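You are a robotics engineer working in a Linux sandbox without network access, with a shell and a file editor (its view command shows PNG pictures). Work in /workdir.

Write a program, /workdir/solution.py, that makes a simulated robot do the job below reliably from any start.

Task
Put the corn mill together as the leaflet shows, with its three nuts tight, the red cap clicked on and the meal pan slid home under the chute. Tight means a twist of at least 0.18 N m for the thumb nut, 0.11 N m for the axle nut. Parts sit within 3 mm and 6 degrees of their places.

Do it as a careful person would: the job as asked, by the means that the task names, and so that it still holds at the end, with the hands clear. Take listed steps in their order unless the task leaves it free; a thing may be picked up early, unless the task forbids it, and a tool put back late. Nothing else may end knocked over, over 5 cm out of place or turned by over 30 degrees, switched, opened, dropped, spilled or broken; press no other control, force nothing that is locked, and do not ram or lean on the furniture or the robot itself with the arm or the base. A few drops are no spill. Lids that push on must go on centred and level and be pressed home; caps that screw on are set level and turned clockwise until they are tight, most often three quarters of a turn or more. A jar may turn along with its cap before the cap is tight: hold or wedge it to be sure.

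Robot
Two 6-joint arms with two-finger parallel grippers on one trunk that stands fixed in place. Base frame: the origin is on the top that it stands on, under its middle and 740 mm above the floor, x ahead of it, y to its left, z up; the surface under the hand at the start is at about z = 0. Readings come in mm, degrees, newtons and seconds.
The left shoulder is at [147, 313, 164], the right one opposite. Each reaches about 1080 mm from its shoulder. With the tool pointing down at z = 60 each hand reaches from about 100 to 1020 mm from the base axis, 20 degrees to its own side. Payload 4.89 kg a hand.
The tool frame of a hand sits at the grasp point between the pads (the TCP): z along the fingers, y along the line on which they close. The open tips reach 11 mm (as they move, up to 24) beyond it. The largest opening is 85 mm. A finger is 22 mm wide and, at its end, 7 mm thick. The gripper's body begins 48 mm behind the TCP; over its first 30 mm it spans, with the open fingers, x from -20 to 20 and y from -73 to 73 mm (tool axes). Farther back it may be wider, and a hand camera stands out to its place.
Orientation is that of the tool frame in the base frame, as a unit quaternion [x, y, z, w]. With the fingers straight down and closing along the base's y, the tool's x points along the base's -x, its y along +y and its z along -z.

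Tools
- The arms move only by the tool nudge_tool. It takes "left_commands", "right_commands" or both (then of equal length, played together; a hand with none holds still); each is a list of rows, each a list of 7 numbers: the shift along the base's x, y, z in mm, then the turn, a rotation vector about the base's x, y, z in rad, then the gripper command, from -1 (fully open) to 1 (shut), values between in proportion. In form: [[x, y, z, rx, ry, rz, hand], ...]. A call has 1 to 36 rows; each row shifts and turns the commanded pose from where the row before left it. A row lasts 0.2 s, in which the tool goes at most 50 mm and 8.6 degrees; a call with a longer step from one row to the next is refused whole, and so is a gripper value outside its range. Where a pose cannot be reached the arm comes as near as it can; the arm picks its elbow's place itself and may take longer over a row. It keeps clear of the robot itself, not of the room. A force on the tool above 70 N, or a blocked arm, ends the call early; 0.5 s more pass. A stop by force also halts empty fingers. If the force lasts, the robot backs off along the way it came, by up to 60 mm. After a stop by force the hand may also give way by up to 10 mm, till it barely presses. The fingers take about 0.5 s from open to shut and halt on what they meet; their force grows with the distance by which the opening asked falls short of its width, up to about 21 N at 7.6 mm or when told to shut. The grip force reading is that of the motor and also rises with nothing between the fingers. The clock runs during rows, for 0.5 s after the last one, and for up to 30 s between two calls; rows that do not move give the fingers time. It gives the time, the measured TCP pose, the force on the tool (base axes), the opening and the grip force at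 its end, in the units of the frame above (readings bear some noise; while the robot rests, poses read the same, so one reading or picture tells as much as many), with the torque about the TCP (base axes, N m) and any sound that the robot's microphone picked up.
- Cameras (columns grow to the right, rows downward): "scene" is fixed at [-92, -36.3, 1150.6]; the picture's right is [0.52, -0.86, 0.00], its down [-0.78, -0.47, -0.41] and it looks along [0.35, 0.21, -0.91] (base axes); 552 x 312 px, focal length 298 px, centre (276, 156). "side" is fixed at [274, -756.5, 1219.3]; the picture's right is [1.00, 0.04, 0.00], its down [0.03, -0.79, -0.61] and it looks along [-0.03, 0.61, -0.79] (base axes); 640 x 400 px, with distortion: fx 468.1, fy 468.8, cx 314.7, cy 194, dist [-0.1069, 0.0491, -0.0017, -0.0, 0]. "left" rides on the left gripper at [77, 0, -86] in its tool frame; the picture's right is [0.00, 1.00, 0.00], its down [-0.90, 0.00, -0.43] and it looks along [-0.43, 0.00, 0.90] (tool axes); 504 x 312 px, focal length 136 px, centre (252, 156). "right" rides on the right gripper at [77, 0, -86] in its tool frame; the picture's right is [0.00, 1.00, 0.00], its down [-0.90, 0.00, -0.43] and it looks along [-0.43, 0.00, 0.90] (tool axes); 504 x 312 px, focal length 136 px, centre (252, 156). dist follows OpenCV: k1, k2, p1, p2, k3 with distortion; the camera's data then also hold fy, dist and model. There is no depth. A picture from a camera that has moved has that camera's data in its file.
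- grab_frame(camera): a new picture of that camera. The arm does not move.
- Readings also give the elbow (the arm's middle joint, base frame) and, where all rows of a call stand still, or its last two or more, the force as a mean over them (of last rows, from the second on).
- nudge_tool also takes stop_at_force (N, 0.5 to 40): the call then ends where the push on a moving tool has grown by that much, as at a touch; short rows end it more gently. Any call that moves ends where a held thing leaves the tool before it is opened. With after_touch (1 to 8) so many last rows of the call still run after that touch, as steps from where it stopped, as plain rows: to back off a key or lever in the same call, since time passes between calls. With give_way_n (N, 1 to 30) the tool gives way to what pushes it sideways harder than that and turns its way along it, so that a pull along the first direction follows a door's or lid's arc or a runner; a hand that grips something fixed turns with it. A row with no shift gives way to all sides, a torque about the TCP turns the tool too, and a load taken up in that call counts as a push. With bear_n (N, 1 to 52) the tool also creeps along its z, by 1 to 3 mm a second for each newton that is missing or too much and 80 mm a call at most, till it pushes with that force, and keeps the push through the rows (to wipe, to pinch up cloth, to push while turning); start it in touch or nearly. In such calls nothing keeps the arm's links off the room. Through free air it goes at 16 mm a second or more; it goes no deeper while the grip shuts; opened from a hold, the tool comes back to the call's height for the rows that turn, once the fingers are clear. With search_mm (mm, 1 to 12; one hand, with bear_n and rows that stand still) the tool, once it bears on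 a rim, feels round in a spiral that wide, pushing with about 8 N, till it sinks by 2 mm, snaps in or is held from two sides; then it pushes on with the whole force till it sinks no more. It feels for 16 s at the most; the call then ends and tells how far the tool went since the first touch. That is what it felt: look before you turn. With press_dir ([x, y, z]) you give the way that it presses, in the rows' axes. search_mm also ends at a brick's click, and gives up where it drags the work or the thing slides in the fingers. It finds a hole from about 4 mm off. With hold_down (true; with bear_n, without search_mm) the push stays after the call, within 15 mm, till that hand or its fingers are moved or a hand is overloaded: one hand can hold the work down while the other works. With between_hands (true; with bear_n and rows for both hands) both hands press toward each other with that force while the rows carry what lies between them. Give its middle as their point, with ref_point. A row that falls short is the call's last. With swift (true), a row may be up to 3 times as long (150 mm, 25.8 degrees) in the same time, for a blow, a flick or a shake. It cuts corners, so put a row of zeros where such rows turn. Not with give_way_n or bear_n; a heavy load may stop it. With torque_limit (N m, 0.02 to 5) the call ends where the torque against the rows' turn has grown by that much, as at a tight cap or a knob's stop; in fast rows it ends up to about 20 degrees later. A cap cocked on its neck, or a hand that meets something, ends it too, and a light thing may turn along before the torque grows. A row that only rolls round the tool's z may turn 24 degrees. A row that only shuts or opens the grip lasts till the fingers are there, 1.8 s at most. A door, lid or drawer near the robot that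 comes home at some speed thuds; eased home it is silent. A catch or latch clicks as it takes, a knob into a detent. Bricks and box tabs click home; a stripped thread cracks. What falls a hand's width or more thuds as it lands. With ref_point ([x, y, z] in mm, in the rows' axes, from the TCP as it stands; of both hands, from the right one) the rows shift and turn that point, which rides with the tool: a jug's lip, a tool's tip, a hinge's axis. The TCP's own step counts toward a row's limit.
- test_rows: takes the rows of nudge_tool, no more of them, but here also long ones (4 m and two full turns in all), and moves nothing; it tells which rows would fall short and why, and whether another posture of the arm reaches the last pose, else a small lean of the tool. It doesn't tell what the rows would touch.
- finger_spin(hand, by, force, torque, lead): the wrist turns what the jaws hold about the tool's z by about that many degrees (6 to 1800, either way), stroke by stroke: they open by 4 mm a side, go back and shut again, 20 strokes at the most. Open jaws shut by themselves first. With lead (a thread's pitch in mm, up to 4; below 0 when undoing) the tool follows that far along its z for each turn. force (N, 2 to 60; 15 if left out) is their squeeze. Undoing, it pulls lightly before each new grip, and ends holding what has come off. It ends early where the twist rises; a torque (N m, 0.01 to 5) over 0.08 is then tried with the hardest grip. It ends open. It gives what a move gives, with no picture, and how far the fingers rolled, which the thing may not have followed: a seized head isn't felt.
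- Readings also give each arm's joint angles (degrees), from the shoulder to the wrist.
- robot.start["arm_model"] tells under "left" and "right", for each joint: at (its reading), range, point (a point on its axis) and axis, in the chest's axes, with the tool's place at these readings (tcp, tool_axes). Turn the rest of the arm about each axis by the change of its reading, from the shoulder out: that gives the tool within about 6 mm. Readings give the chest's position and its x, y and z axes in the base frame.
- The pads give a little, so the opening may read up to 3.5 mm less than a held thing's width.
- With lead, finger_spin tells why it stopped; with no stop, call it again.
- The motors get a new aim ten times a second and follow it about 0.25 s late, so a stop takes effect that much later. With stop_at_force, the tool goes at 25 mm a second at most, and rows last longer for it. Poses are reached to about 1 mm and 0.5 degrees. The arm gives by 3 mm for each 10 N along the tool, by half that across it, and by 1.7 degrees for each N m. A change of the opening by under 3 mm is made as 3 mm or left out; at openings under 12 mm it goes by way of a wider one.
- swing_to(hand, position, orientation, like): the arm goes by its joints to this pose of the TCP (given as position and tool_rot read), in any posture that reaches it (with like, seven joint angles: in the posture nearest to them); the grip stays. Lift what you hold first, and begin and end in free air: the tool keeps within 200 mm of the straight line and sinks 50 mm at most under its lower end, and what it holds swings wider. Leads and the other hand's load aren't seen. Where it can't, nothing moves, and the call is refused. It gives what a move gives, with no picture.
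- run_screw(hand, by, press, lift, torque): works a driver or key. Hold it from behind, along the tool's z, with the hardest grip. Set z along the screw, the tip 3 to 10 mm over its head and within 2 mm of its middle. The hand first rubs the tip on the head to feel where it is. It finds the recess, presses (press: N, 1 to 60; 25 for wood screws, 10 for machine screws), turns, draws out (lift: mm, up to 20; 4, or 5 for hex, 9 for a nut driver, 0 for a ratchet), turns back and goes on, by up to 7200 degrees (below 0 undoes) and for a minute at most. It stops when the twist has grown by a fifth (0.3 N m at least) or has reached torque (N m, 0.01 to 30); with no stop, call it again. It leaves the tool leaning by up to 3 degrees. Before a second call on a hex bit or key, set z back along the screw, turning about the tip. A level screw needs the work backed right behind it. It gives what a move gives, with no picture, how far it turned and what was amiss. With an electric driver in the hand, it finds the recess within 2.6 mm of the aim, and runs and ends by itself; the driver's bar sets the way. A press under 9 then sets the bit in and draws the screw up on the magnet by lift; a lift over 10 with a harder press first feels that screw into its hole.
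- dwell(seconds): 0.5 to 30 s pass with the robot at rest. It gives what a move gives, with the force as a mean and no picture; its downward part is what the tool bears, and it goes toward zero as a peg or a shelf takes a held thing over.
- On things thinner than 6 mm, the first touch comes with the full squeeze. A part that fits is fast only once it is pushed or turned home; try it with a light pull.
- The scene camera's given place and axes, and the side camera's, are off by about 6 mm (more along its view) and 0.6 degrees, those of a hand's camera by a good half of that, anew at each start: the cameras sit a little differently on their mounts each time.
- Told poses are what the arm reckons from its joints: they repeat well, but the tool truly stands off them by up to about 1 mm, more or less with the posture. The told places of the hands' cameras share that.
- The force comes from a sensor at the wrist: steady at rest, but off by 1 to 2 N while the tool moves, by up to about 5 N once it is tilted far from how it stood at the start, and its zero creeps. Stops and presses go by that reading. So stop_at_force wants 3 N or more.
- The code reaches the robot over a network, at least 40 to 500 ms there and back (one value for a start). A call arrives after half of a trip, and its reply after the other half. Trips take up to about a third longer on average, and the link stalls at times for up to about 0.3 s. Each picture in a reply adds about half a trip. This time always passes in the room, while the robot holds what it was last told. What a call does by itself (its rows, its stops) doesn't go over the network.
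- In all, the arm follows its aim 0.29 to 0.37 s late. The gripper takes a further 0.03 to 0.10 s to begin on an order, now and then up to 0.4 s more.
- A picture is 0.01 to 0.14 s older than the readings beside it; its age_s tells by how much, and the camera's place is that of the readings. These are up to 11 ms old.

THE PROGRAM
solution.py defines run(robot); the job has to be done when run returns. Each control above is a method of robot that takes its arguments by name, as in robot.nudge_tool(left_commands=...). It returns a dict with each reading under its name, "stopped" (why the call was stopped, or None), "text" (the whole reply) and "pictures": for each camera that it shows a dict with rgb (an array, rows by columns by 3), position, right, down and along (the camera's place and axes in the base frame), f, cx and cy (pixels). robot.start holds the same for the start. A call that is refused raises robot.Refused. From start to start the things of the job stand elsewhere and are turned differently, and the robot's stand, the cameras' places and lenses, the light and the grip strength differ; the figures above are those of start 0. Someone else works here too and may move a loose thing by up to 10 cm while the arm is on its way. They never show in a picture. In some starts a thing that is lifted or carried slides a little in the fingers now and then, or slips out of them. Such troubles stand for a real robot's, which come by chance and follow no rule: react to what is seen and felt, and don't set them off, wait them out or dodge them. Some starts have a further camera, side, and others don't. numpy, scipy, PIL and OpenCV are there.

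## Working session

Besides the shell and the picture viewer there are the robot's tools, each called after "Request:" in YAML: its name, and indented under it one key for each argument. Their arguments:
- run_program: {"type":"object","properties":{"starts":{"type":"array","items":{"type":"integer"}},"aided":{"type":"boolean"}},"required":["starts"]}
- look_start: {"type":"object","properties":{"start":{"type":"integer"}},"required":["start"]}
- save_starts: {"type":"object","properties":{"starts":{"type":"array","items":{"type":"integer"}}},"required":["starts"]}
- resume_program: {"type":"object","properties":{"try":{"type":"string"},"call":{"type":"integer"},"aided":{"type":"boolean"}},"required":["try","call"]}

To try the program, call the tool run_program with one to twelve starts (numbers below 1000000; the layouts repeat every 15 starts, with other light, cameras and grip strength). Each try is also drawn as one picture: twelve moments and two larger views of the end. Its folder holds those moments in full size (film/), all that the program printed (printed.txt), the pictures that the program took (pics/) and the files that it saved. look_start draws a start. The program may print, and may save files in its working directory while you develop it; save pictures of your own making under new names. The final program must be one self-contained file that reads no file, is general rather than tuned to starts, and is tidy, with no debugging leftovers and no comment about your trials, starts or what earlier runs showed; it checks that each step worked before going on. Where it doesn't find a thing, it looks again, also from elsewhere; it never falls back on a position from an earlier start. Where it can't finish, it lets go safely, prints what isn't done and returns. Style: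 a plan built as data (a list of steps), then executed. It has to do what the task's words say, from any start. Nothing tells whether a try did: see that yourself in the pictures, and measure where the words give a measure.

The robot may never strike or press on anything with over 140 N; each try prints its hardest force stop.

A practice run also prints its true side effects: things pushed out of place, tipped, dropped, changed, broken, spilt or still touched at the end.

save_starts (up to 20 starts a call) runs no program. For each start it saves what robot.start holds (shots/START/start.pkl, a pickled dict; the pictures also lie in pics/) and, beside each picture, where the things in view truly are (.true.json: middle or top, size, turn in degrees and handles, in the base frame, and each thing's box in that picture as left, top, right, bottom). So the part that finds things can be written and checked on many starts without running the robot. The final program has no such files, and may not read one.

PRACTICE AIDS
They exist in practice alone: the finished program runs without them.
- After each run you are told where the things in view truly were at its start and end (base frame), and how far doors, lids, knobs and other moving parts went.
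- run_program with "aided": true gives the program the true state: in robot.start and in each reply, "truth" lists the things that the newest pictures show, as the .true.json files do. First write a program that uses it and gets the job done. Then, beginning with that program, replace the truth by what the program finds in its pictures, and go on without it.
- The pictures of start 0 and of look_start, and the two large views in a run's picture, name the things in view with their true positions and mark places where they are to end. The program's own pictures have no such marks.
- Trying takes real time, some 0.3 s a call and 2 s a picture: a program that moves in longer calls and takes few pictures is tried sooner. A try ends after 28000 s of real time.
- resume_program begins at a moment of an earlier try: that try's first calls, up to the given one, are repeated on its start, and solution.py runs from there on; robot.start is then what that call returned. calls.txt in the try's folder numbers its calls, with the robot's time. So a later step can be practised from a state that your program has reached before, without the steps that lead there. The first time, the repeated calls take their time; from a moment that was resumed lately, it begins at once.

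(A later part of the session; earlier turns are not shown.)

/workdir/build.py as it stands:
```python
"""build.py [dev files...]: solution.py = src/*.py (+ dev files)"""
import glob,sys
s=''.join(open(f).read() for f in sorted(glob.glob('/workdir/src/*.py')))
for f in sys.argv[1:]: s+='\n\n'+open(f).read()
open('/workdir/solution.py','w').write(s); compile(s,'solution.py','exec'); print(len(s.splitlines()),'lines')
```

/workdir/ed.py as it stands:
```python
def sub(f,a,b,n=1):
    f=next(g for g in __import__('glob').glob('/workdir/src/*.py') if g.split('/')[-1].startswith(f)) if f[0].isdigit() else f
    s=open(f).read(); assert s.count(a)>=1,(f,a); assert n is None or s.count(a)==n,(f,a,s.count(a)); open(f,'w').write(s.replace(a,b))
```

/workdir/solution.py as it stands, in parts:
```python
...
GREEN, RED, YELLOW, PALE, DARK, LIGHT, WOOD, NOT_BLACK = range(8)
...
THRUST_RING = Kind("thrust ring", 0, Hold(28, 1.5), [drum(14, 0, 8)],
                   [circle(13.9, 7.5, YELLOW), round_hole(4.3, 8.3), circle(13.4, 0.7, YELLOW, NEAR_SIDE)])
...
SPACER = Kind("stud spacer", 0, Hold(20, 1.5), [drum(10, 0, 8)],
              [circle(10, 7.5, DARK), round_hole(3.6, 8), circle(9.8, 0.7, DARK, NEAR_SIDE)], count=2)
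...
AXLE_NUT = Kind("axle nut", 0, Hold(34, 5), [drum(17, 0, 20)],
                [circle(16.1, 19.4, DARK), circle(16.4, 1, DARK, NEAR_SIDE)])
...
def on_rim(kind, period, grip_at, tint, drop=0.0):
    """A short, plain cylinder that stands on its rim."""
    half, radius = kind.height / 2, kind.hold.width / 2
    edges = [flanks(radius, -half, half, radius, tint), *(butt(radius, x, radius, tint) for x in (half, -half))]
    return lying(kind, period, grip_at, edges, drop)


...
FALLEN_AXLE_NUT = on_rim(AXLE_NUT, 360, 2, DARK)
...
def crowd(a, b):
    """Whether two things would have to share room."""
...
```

```bash
cd /workdir && grep -h -i "fallen" runs/045_start6[3-5]/printed.txt runs/045_start74/printed.txt runs/045_start186/printed.txt | cut -c1-220 | head -40; cat src/80_plan.py; cat src/60_carry.py
```

```text
# ---------------------------------------------------------------- the job

STUDS = (STUD_SPAN, -STUD_SPAN)
PLAN = [
    Step(PAN, slide_in, (-73, 0, 10)),
    Step(THRUST_RING, drop_on, (0, 0, 63), AXLE_TOP, lowest=121),
    Step(SLEEVE, slip_on, (0, 0, 71), AXLE_TOP),
    Step(CONE, drop_on, (0, 0, 74), AXLE_TOP, lowest=124),
    Step(WORM, slip_on, (0, 0, 98), AXLE_TOP),
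    Step(BURR_RING, slip_on, (0, 0, 80), AXLE_TOP, yaw=90),
    Step(HOPPER, slip_on, (0, 0, 92), AXLE_TOP, yaw=90),
    *(Step(SPACER, slip_on, (0, y, 97), STUD_TOP) for y in STUDS),
    *(Step(THUMB_NUT, screw_on, (0, y, 105), STUD_TOP, lowest=111, pitch=1.0, twist=0.18) for y in STUDS),
    Step(COLLAR, slip_on, (0, 0, 136), AXLE_TOP),
    Step(CRANK, slip_on, (0, 0, 152), AXLE_TOP),
    Step(AXLE_NUT, screw_on, (0, 0, 173), AXLE_TOP, lowest=180, pitch=1.25, twist=0.11),
    Step(GRIP, slip_on, (PIN_SPAN, 0, 161), PIN_TOP),
    Step(CAP, click_on, (PIN_SPAN, 0, 202), PIN_TOP, lowest=205),
]
ATTEMPTS, MOVES = 10, 8


def fetch(cell, step):
    """Takes the step's part in a grasp in which it can be fitted; returns the side of the arm that holds it."""
    seats, shifts = alike(step.kind, step.seat_pose(cell.mill.pose)), step.shifts(cell.mill.pose)

    def plans_for(thing, things):
        if thing.kind.becomes:
            return upright_carries(cell, thing, things, RIGHTING_TILTS[0])
        return carries(thing, things, cell.joints, seats, shifts, all_round=step.pitch > 0)

    for _ in range(MOVES):
        parts = cell.find(step.kind)
        plans = [plan for part in parts if part.kind is step.kind for plan in plans_for(part, cell.things)]
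        plan = cell.choose(plans, shifts[-1])
        if plan:
            pick(cell, plan)
            return plan.side
        if not (any(stand_up(cell, part) for part in parts if part.kind.becomes)
                or any(stage(cell, part, lambda moved: plans_for(moved, cell.others(part))) for part in parts)
                or any(stage(cell, thing) for thing in hindrances(cell, parts[0]))):
            break
    raise Stuck(f"the {step.kind.name} cannot be reached")


def carry_out(cell, step):
    """Does one step, beginning it anew after each setback; returns the side of the arm that did it."""
    cell.attempted.clear()
    for attempt in range(ATTEMPTS):
        try:
            if attempt:
                clear_hands(cell)
            while cell.lost:
                cell.search(*cell.lost.pop())
            side = fetch(cell, step)
            cell.fitted.append(Thing(step.kind, step.skill(cell, side, step), doubt=0))
            return side
        except Setback as setback:
            print(f"{step.kind.name}: {setback}")
    raise Stuck(f"the {step.kind.name} could not be fitted")


def stand_back(cell):
    """Leaves both hands empty and away from the mill."""
    try:
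        clear_hands(cell)
        for side in SIDES:
            cell.make_way(side)
    except (Stuck, Setback) as reason:
        print(f"The hands could not be parked: {reason}")


def run(robot):
    cell, todo = Cell(robot), list(PLAN)
    try:
        cell.prepare()
        while todo:
            carry_out(cell, todo[0])
            todo.pop(0)
    except (Stuck, Setback) as reason:
        print(f"Not done: {', '.join(step.kind.name for step in todo)} ({reason})")
    if cell.mill:
        stand_back(cell)


# ---------------------------------------------------------------- taking and setting down

TOUCH, TUG = 4.0, 14.0


def holds(arm):
    """Whether the fingers stand as wide as the part that they should be holding."""
    return arm.load is not None and arm.load.kind.hold.width - 4.5 < arm.width < arm.load.kind.hold.width + 3


def held_pose(arm):
    return arm.pose @ arm.load.pose


def foot_of(arm):
    """The height of the held part's foot."""
    return held_pose(arm)[2, 3]


def tool_for(arm, part_pose):
    """The tool pose that puts the held part in a pose."""
    return part_pose @ inverse(arm.load.pose)


def come_down(arm, over, goal, gently):
    """Goes down the line from over to goal, feeling its way over the last stretch; returns whether it met something."""
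    if arm.aim[2, 3] > goal[2, 3] + gently + 5 and arm.move(toward(goal, over, gently), 30):
        return True
    return bool(arm.move(goal, 5, stop_at_force=TOUCH + 1))


def pick(cell, plan):
    """Grips the part under the hand and lifts it."""
    side, thing, kind = plan.side, plan.thing, plan.thing.kind
    arm, views = cell.arms[side], [cell.look(side)]
    if not cell.review(side, views[0], thing):
        raise Setback(f"the {kind.name} has been moved")
    grasp, space = thing.pose @ plan.grasp, cell.space(side, thing)
    if room_over(space, grasp[None], arm.opening).max() < -2:
        raise Setback(f"something is in the way of the {kind.name}")
    over = hover(space, grasp, arm.opening)
    if come_down(arm, over, grasp, kind.height - kind.hold.low + 8):
        raise Setback(f"the fingers met something over the {kind.name}")
    views.append(cell.look(side))
    seen = fit(thing, views, standing(kind, rise=0.5), cell.others(thing))
    if kind in LOOKALIKE:
        tell_apart(cell, thing, seen, views)
    if kind is AXLE_NUT and shade_of_middle(seen, views[-1]) < 0.5:
        thing.kind = UPTURNED_AXLE_NUT
        raise Setback("the axle nut stands on its head")
    if seen.match < cell.least_match(thing) or gap(seen.pose, thing.pose) > FINGER_ROOM / 2:
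        raise Setback(f"the {kind.name} is not between the fingers")
    arm.open_to(0)
    held = squared_up(inverse(arm.pose) @ seen.pose, plan.grasp, kind)
    arm.load = Load(kind, held, arm.pose @ held)
    cell.loose.remove(thing)
    if not holds(arm):
        raise Setback(f"the {kind.name} was not gripped")
    eased = toward(grasp, over, 12)
    stopped = arm.follow([*line(grasp, eased, 6), *line(eased, over, 30)])
    if stopped or not holds(arm):
        raise Setback(f"the {kind.name} did not come up with the hand")
    check_hold(arm, cell.look(side))


def tell_apart(cell, thing, seen, views):
    """Swaps a part's name with its lookalike's if close, clear views show that they were mixed up."""
    others = cell.others(thing)
    rival = fit(replace(thing, kind=LOOKALIKE[thing.kind]), views, standing(thing.kind, rise=0.5), others)
    twins = [other for other in cell.loose if other.kind is rival.kind]
    clear = hidden(carry(seen.pose, seen.kind.edges[:, :3]), views[-1].eye, others).mean() < 0.1
    if twins and clear and rival.match > seen.match + 0.05:
        min(twins, key=lambda other: other.match).kind = thing.kind
        thing.kind, thing.pose, thing.match = rival.kind, rival.pose, 1.0
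        raise Setback(f"that is a {rival.kind.name}")


def squared_up(held, grasp, kind):
    """A part's pose in the tool frame once the closing pads have centred it, and turned it if it has flats."""
    if kind.hold.spots == Hold.spots:
        return shifted(held, (0, -held[1, 3], 0))
    held = inverse(grasp) @ pose((grasp @ held)[:3, 3])
    return shifted(held, (0, -carry(held, (grasp[0, 3], 0, 0))[1], 0))


def seen_in_fingers(arm, view, slide, freedom):
    """The held part fitted in a view, beginning that far down the fingers, and how far down it then lies."""
    kind, held = arm.load.kind, held_pose(arm)
    pads = arm.pose @ pose((0, 0, tip_reach(kind.hold.width) - 4))
    swing = 3.0 if kind.radius > 40 else 0.5
    guess = Thing(kind, shifted(held, slide * pads[:3, 2]))
    seen = fit(guess, [view], (0.3, 0.2, freedom, 0, swing, 0.3), reach=5, pivot=pads)
    return seen, (inverse(pads) @ seen.pose @ inverse(held) @ pads)[2, 3]


def check_hold(arm, view):
    """Makes sure that the held part has not slid far down the fingers."""
    (near, _), *lower = (seen_in_fingers(arm, view, slide, 2.5) for slide in (0, 7, 14, 21))
    far, slide = max(lower, key=lambda found: found[0].match)
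    if slide > 5 and far.match > max(near.match + 0.1, FOUND):
        arm.load.pose = inverse(arm.pose) @ far.pose
        raise Setback(f"the {arm.load.kind.name} has slid down the fingers")


def measure_load(cell, side):
    """Looks at the held part, which may have slid or swung a little between the pads; returns the view."""
    arm, view = cell.arms[side], cell.look(side)
    check_hold(arm, view)
    (slid, slide), (in_place, _) = (seen_in_fingers(arm, view, 0, freedom) for freedom in (2.5, 0.1))
    if not holds(arm) or slid.match < 0.08:
        raise Setback(f"the {arm.load.kind.name} does not sit in the fingers as it did")
    arm.load.pose = inverse(arm.pose) @ (slid if slide > 2 else in_place).pose
    return view


def let_go(cell, side):
    """Opens the fingers and draws them straight up."""
    arm = cell.arms[side]
    kind, arm.load = arm.load.kind, None
    arm.open_to(max(kind.hold.width + 10, arm.width + 6))
    withdraw(cell, side)


def withdraw(cell, side):
    """Raises the hand clear of whatever stands under it; says whether it came up freely."""
    arm = cell.arms[side]
    arm.aim, options = arm.pose, {}
    if gap(arm.aim, cell.mill.pose) < 130:
        top = max(thing.pose[2, 3] + thing.kind.height for thing in [cell.mill, *cell.fitted])
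        foot = foot_of(arm) if arm.load else arm.aim[2, 3] - tip_reach(arm.width)
        goal, options = raised(arm.aim, max(top + 12 - foot, 0)), {"stop_at_force": TUG} if arm.load else {}
    else:
        goal = hover(cell.space(side), arm.aim, arm.width) if arm.aim[2, 3] < TRAVEL_HEIGHT - 30 else arm.aim
    eased = raised(arm.aim, 1)
    return goal[2, 3] < eased[2, 3] or not arm.follow([eased, *line(eased, goal, 25), goal], **options)


def set_down(cell, side, goal, unsure=True):
    """Stands the held part on the table, pressing a large one level if it has swung in the fingers."""
    arm = cell.arms[side]
    kind = arm.load.kind
    tool = tool_for(arm, goal)
    over = hover(cell.space(side), tool, open_width(kind))
    path = cell.path(side, over)
    cell.travel(side, cell.path(side, toward(tool, over, 70)) if path is None else path)
    if not come_down(arm, over, raised(tool, 8), 25):
        arm.move(raised(tool, -22), 2, stop_at_force=TOUCH)
    if kind.radius > 40 and foot_of(arm) > 5:
        arm.move(tool, 2, stop_at_force=TUG)
    if not holds(arm) or foot_of(arm) > 15:
        raise Setback(f"the {kind.name} did not reach the table")
    let_go(cell, side)
    cell.loose.append(Thing(kind.usual, goal, upset=unsure and kind.part in STUBBY))


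def free_spots(cell, thing):
    """Poses on the table, between the things that stood on it, with the most room round and over the part first."""
    hull = cv2.convexHull(np.array(cell.table_points, np.float32))
    places = [(x, y, 0) for x in range(150, 500, 20) for y in range(-400, 401, 20)
              if cv2.pointPolygonTest(hull, (x, y), True) > 25]
    yaws = [0] if thing.kind.any_way_round else range(0, thing.kind.period, 45)
    spots = np.array([pose(at, yaw) for at in places for yaw in yaws])
    ground = balls_at(spots, thing.kind.balls[thing.kind.balls[:, 2] < 5])[..., :3]
    column = np.concatenate([ground + rise * UP for rise in (0, 85, 170)], 1)
    room = depth_off(FEET, ground).min(1) - 60
    for other in cell.others(thing):
        room = np.minimum(room, depth_off(other.kind.solids, carry(inverse(other.pose), column)).min(1))
    worth = np.minimum(room, 60) - length(spots[:, :2, 3] - thing.pose[:2, 3]) / 40
    chosen = []
    for spot in spots[room > 22][np.argsort(-worth[room > 22])]:
        if len(chosen) < 24 and all(gap(spot, other) > 45 or spot[:, 0] @ other[:, 0] < 0.1 for other in chosen):
            chosen.append(spot)
    return chosen


def turns_of(kind, spot):
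    """The ways round in which a part can stand at a spot."""
    return np.array([spot @ pose(yaw=yaw) for yaw in range(0, 360, 30 if kind.any_way_round else kind.period)])


def stage(cell, thing, suits=lambda moved: True):
    """Moves a part to a free spot that suits, leaning or gripping its ends if need be; says whether it found a way."""
    spots = itertools.islice((spot for spot in free_spots(cell, thing) if suits(replace(thing, pose=spot))), 5)
    goals = np.array([turn for spot in spots for turn in turns_of(thing.kind, spot)])
    kinds = [thing.kind, ENDWAYS[thing.kind]] if thing.kind in ENDWAYS else [thing.kind]
    try:
        for kind, tilt in itertools.product(kinds, TILTS if len(goals) else ()):
            thing.kind = kind
            plan = cell.choose(carries(thing, cell.things, cell.joints, goals, rises(70), tilt), 70 * UP)
            if plan:
                pick(cell, plan)
                set_down(cell, plan.side, plan.goal, unsure=False)
                return True
    finally:
        thing.kind = thing.kind.usual
    return False


def upright_carries(cell, thing, things, tilt):
    """The ways to give a fallen part its quarter turn on the way to a free spot."""
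    kind = thing.kind.part
    goals = [turns_of(kind, spot) @ inverse(thing.kind.turn) for spot in free_spots(cell, Thing(kind, thing.pose))[:4]]
    return carries(thing, things, cell.joints, np.vstack(goals), rises(70), tilt) if goals else []


def stand_up(cell, thing):
    """Takes a fallen part with the hand leaning one way and sets it down leaning the other; says whether it could."""
    kind, frames = thing.kind, alike(thing.kind, thing.pose)
    for tilt in RIGHTING_TILTS:
        choices = [upright_carries(cell, replace(thing, pose=frame), cell.others(thing), tilt) for frame in frames]
        for plans in sorted(filter(None, choices), key=lambda plans: -max(plan.worth for plan in plans))[:3]:
            thing.pose = plans[0].thing.pose
            plan = cell.choose([replace(plan, thing=thing) for plan in plans], 70 * UP)
            if plan:
                pick(cell, plan)
                arm, goal = cell.arms[plan.side], plan.goal @ kind.turn
                arm.load = Load(kind.becomes, arm.load.pose @ kind.turn, goal)
                set_down(cell, plan.side, goal)
                return True
    return False


def hindrances(cell, part):
    """The loose things that stand in the way of the best grasps that a part would have without them."""
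    kind, others = part.kind, [thing for thing in cell.loose if thing is not part]

    def blocks(thing, plan):
        space = Space(plan.side, [thing], plan.park)
        return room_over(space, (part.pose @ plan.grasp)[None], open_width(kind)).max() <= 0

    for tilt in TILTS:
        plans = carries(part, cell.fixed, cell.joints, part.pose[None], rises(70), tilt)
        blocking = [[thing for thing in others if blocks(thing, plan)]
                    for plan in sorted(plans, key=lambda plan: -plan.worth)[:8]]
        if any(blocking):
            return list(dict.fromkeys(thing for things in sorted(blocking, key=len) for thing in things))
    return []


def put_back(cell, side):
    """Stands the held part where it came from or, failing that, on a free spot."""
    arm = cell.arms[side]
    kind, origin = arm.load.kind, arm.load.origin
    goals = [pose((*origin[:2, 3], 0), yaw_of(origin))] if origin[2, 3] < LEDGES[0] - 2 else []
    for spot in free_spots(cell, Thing(kind, origin))[:6]:
        turns = turns_of(kind, spot)
        room = room_along(cell.space(side), tool_for(arm, turns), rises(70), open_width(kind))
        if room.max() > 3:
            goals.append(turns[room.argmax()])
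    for goal in goals:
        try:
            return set_down(cell, side, goal)
        except Setback:
            if not holds(arm):
                raise
            withdraw(cell, side)
    raise Stuck(f"there is no room to put the {kind.name} down")


def clear_hands(cell):
    """Gets both hands empty and clear of the things."""
    for side, arm in cell.arms.items():
        if arm.load and not holds(arm):
            cell.lost.append((side, arm.load.kind, [arm.load.origin, held_pose(arm)]))
            let_go(cell, side)
        elif not withdraw(cell, side) and arm.load:
            name = arm.load.kind.name
            let_go(cell, side)
            raise Stuck(f"the {name} is jammed on the mill")
        elif arm.load:
            put_back(cell, side)
```

```bash
cd /workdir && ls runs | tail -12; grep -i "rim\|fallen\|match" runs/045_start63/printed.txt runs/045_start64/printed.txt runs/045_start65/printed.txt runs/045_start74/printed.txt | cut -c1-260 | head -40; sed -n 1,110p src/20_parts.py
```

```text
044_start183
044_start184
044_start185
044_start186
044_start187
045_start180
045_start181
045_start186
045_start63
045_start64
045_start65
045_start74


# ---------------------------------------------------------------- how things look

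# Weights on red, green and blue (with the table at 1, 1, 1) under which a colour stands out by about 1.
# WOOD tells lit wood from shadow and is blind to the grain; NOT_BLACK is the same for all but the darkest shades.
TINTS = np.array([[-2.2, 3.05, -0.85], [1.85, -2.6, 0.75], [0, 1.8, -1.8], [0, -2.4, 2.4],
                  [-0.65, -0.65, -0.65], [0.65, 0.65, 0.65], [3.3, 0, -1.4], [1.0, 1.0, 0]], np.float32)
TINT_RANGES = [(0, 1), (0, 1), (0, 1), (0, 1), (-1.95, 0.05), (0, 2), (1.2, 2.4), (0.4, 1.5)]
GREEN, RED, YELLOW, PALE, DARK, LIGHT, WOOD, NOT_BLACK = range(8)
FAR_SIDE, ALL_ROUND, NEAR_SIDE = -1, 0, 1


def edge_rows(points, normals, z, tint, shows):
    """Level edge points as rows (x, y, z, normal x, normal y, tint, side on which the edge shows)."""
    ones = np.ones((len(points), 1))
    return np.hstack([points, z * ones, normals * ones, tint * ones, shows * ones])


def circle(radius, z, tint, shows=FAR_SIDE, at=(0, 0), arc=(0, 360)):
    """A round edge; a negative radius makes it the rim of a hole."""
    count = int(np.clip(abs(radius) * np.radians(arc[1] - arc[0]) / 2.5, 16, 60))
    angles = np.radians(np.linspace(*arc, 2 * count + 1)[1::2])
    normals = np.stack([np.cos(angles), np.sin(angles)], -1)
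    return edge_rows(at + abs(radius) * normals, np.sign(radius) * normals, z, tint, shows)


def sides(corners, z, tint, shows=FAR_SIDE, trim=2.0):
    """The straight edges between corners, with the face on their left."""
    rows = []
    for a, b in zip(np.array(corners, float), np.array(corners[1:], float)):
        along, count = unit(b - a), int(np.clip(length(b - a) / 3, 7, 40))
        points = np.linspace(a + trim * along, b - trim * along, count)
        rows.append(edge_rows(points, (along[1], -along[0]), z, tint, shows))
    return np.vstack(rows)


def oblong(x0, x1, y0, y1):
    return [(x0, y0), (x1, y0), (x1, y1), (x0, y1), (x0, y0)]


def round_hole(radius, z, at=(0, 0)):
    return circle(-radius, z, LIGHT, ALL_ROUND, at)


def square_hole(z, half=8.0):
    return sides(oblong(-half, half, -half, half)[::-1], z, LIGHT, ALL_ROUND)


def band(x0, x1, half, z, tint, shows=ALL_ROUND):
    """The two long edges of a bar that lies along x."""
    corners = oblong(x0, x1, -half, half)
    return np.vstack([sides(ends, z, tint, shows, trim=1.2) for ends in (corners[:2], corners[2:4])])


def flanks(radius, x0, x1, axis, tint):
    """The outline along a cylinder that lies along x, with its axis at that height."""
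    return np.vstack([band(x0, x1, 0.97 * radius, axis - shows * radius / 4, tint, shows)
                      for shows in (FAR_SIDE, NEAR_SIDE)])


def butt(radius, x, axis, tint):
    """The outline across the end of such a cylinder."""
    ends = np.sign(x) * np.array([(abs(x), -radius / 2), (abs(x), radius / 2)])
    return np.vstack([sides(ends, axis - shows * 0.95 * radius, tint, shows, trim=0)
                      for shows in (FAR_SIDE, NEAR_SIDE)])


def both_ways(corners, z, tint, shows=FAR_SIDE):
    """Straight edges, and the same ones half a turn round."""
    return np.vstack([sides(way * np.array(corners), z, tint, shows) for way in (1, -1)])


def ears(start, z, tint):
    """The two ears by which a part sits on the studs."""
    return both_ways(oblong(start, 102, -14, 14)[:4], z, tint)


# ---------------------------------------------------------------- the mill and its parts

@dataclass
class Hold:
    """How a part is gripped: its width there, the height of the finger tips, and the choices of (x, yaw) on it."""
    width: float
    low: float
    spots: tuple = tuple((0, yaw) for yaw in range(0, 360, 15))


@dataclass(eq=False)
class Kind:
    """A sort of thing. Its origin lies at its foot; it looks the same every period degrees, 0 if it is round.

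    A part that has fallen over is a kind of its own: it becomes another, whose pose in it is given, by a quarter turn.
    So is a part that is gripped otherwise than its usual kind.
    """
    name: str
    period: float
    hold: Hold
    solids: list
    edges: list
    count: int = 1
    becomes: "Kind" = None
    turn: np.ndarray = None
    usual: "Kind" = None

    def __post_init__(self):
        self.usual = self.usual or self
        self.edges, self.part = np.vstack(self.edges), self.becomes.part if self.becomes else self
        self.upright = self.turn @ self.becomes.upright if self.becomes else pose()
        x, y, half_x, half_y, r0, r1, _, z1, _ = np.array(self.solids, float).T
```

```bash
cd /workdir && cp -r src src_ctx14a && python - <<'EOF'
from ed import sub
sub('20', '''FALLEN_AXLE_NUT = on_rim(AXLE_NUT, 360, 2, DARK)
''', '''FALLEN_SPACER, FALLEN_AXLE_NUT = on_rim(SPACER, 180, 1, DARK, 6), on_rim(AXLE_NUT, 360, 2, DARK)
''')
sub('20', '''          on_rim(SPACER, 180, 1, DARK, 6), on_rim(THRUST_RING''', '''          FALLEN_SPACER, on_rim(THRUST_RING''')
sub('35', '''FOUND = 0.3
''', '''# The match from which a thing counts as found, and that for a small, dark oblong, for which a shadow may pass.
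FOUND, SURELY_FOUND = 0.3, 0.55
''')
sub('35', '''        if guess.match > FOUND and guess.kind.part in wanted and not any(crowd(guess, near) for near in found + known):
''', '''        least = SURELY_FOUND if guess.kind is FALLEN_SPACER else FOUND
        if guess.match > least and guess.kind.part in wanted and not any(crowd(guess, near) for near in found + known):
''')
EOF
python lint.py; python build.py; awk 'length>120' solution.py | head; python -c "import ast;ast.parse(open('solution.py').read())"; wc -l solution.py; grep -n "rec\b\|pickle\|open(" solution.py | head; head -40 solution.py
```

```text
dups []
unused ['run']
unused methods []
unused attrs set()
undefined step top
undefined kind top
undefined y top
2152 lines
2152 solution.py
"""Puts the corn mill together in the order of its leaflet.

The hand cameras are calibrated on the mill's fixed body. Every part is then looked for,
measured from close by, gripped, measured again in the fingers and fitted by feel, and each
step is checked before the next begins. Lengths are in mm, angles in degrees, poses are
4 x 4 matrices in the robot's base frame.
"""
import itertools
from dataclasses import dataclass, field, replace

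import cv2
import numpy as np
from scipy.spatial.transform import Rotation


class Setback(Exception):
    """A step went wrong in a way that another attempt may put right."""


class Stuck(Exception):
    """The job cannot go on."""


# ---------------------------------------------------------------- geometry

UP = np.array([0.0, 0.0, 1.0])


def pose(at=(0, 0, 0), yaw=0.0, pitch=0.0):
    """The frame at a point, turned about z and then about its own y."""
    (cy, cp), (sy, sp) = np.cos(np.radians([yaw, pitch])), np.sin(np.radians([yaw, pitch]))
    return np.array([[cy * cp, -sy, cy * sp, at[0]], [sy * cp, cy, sy * sp, at[1]],
                     [-sp, 0, cp, at[2]], [0, 0, 0, 1.0]])


def small_pose(six):
    """The frame given by a shift and a rotation vector in degrees."""
    frame = pose(six[:3])
    frame[:3, :3] = cv2.Rodrigues(np.radians(np.array(six[3:6], float)))[0]
    return frame
```

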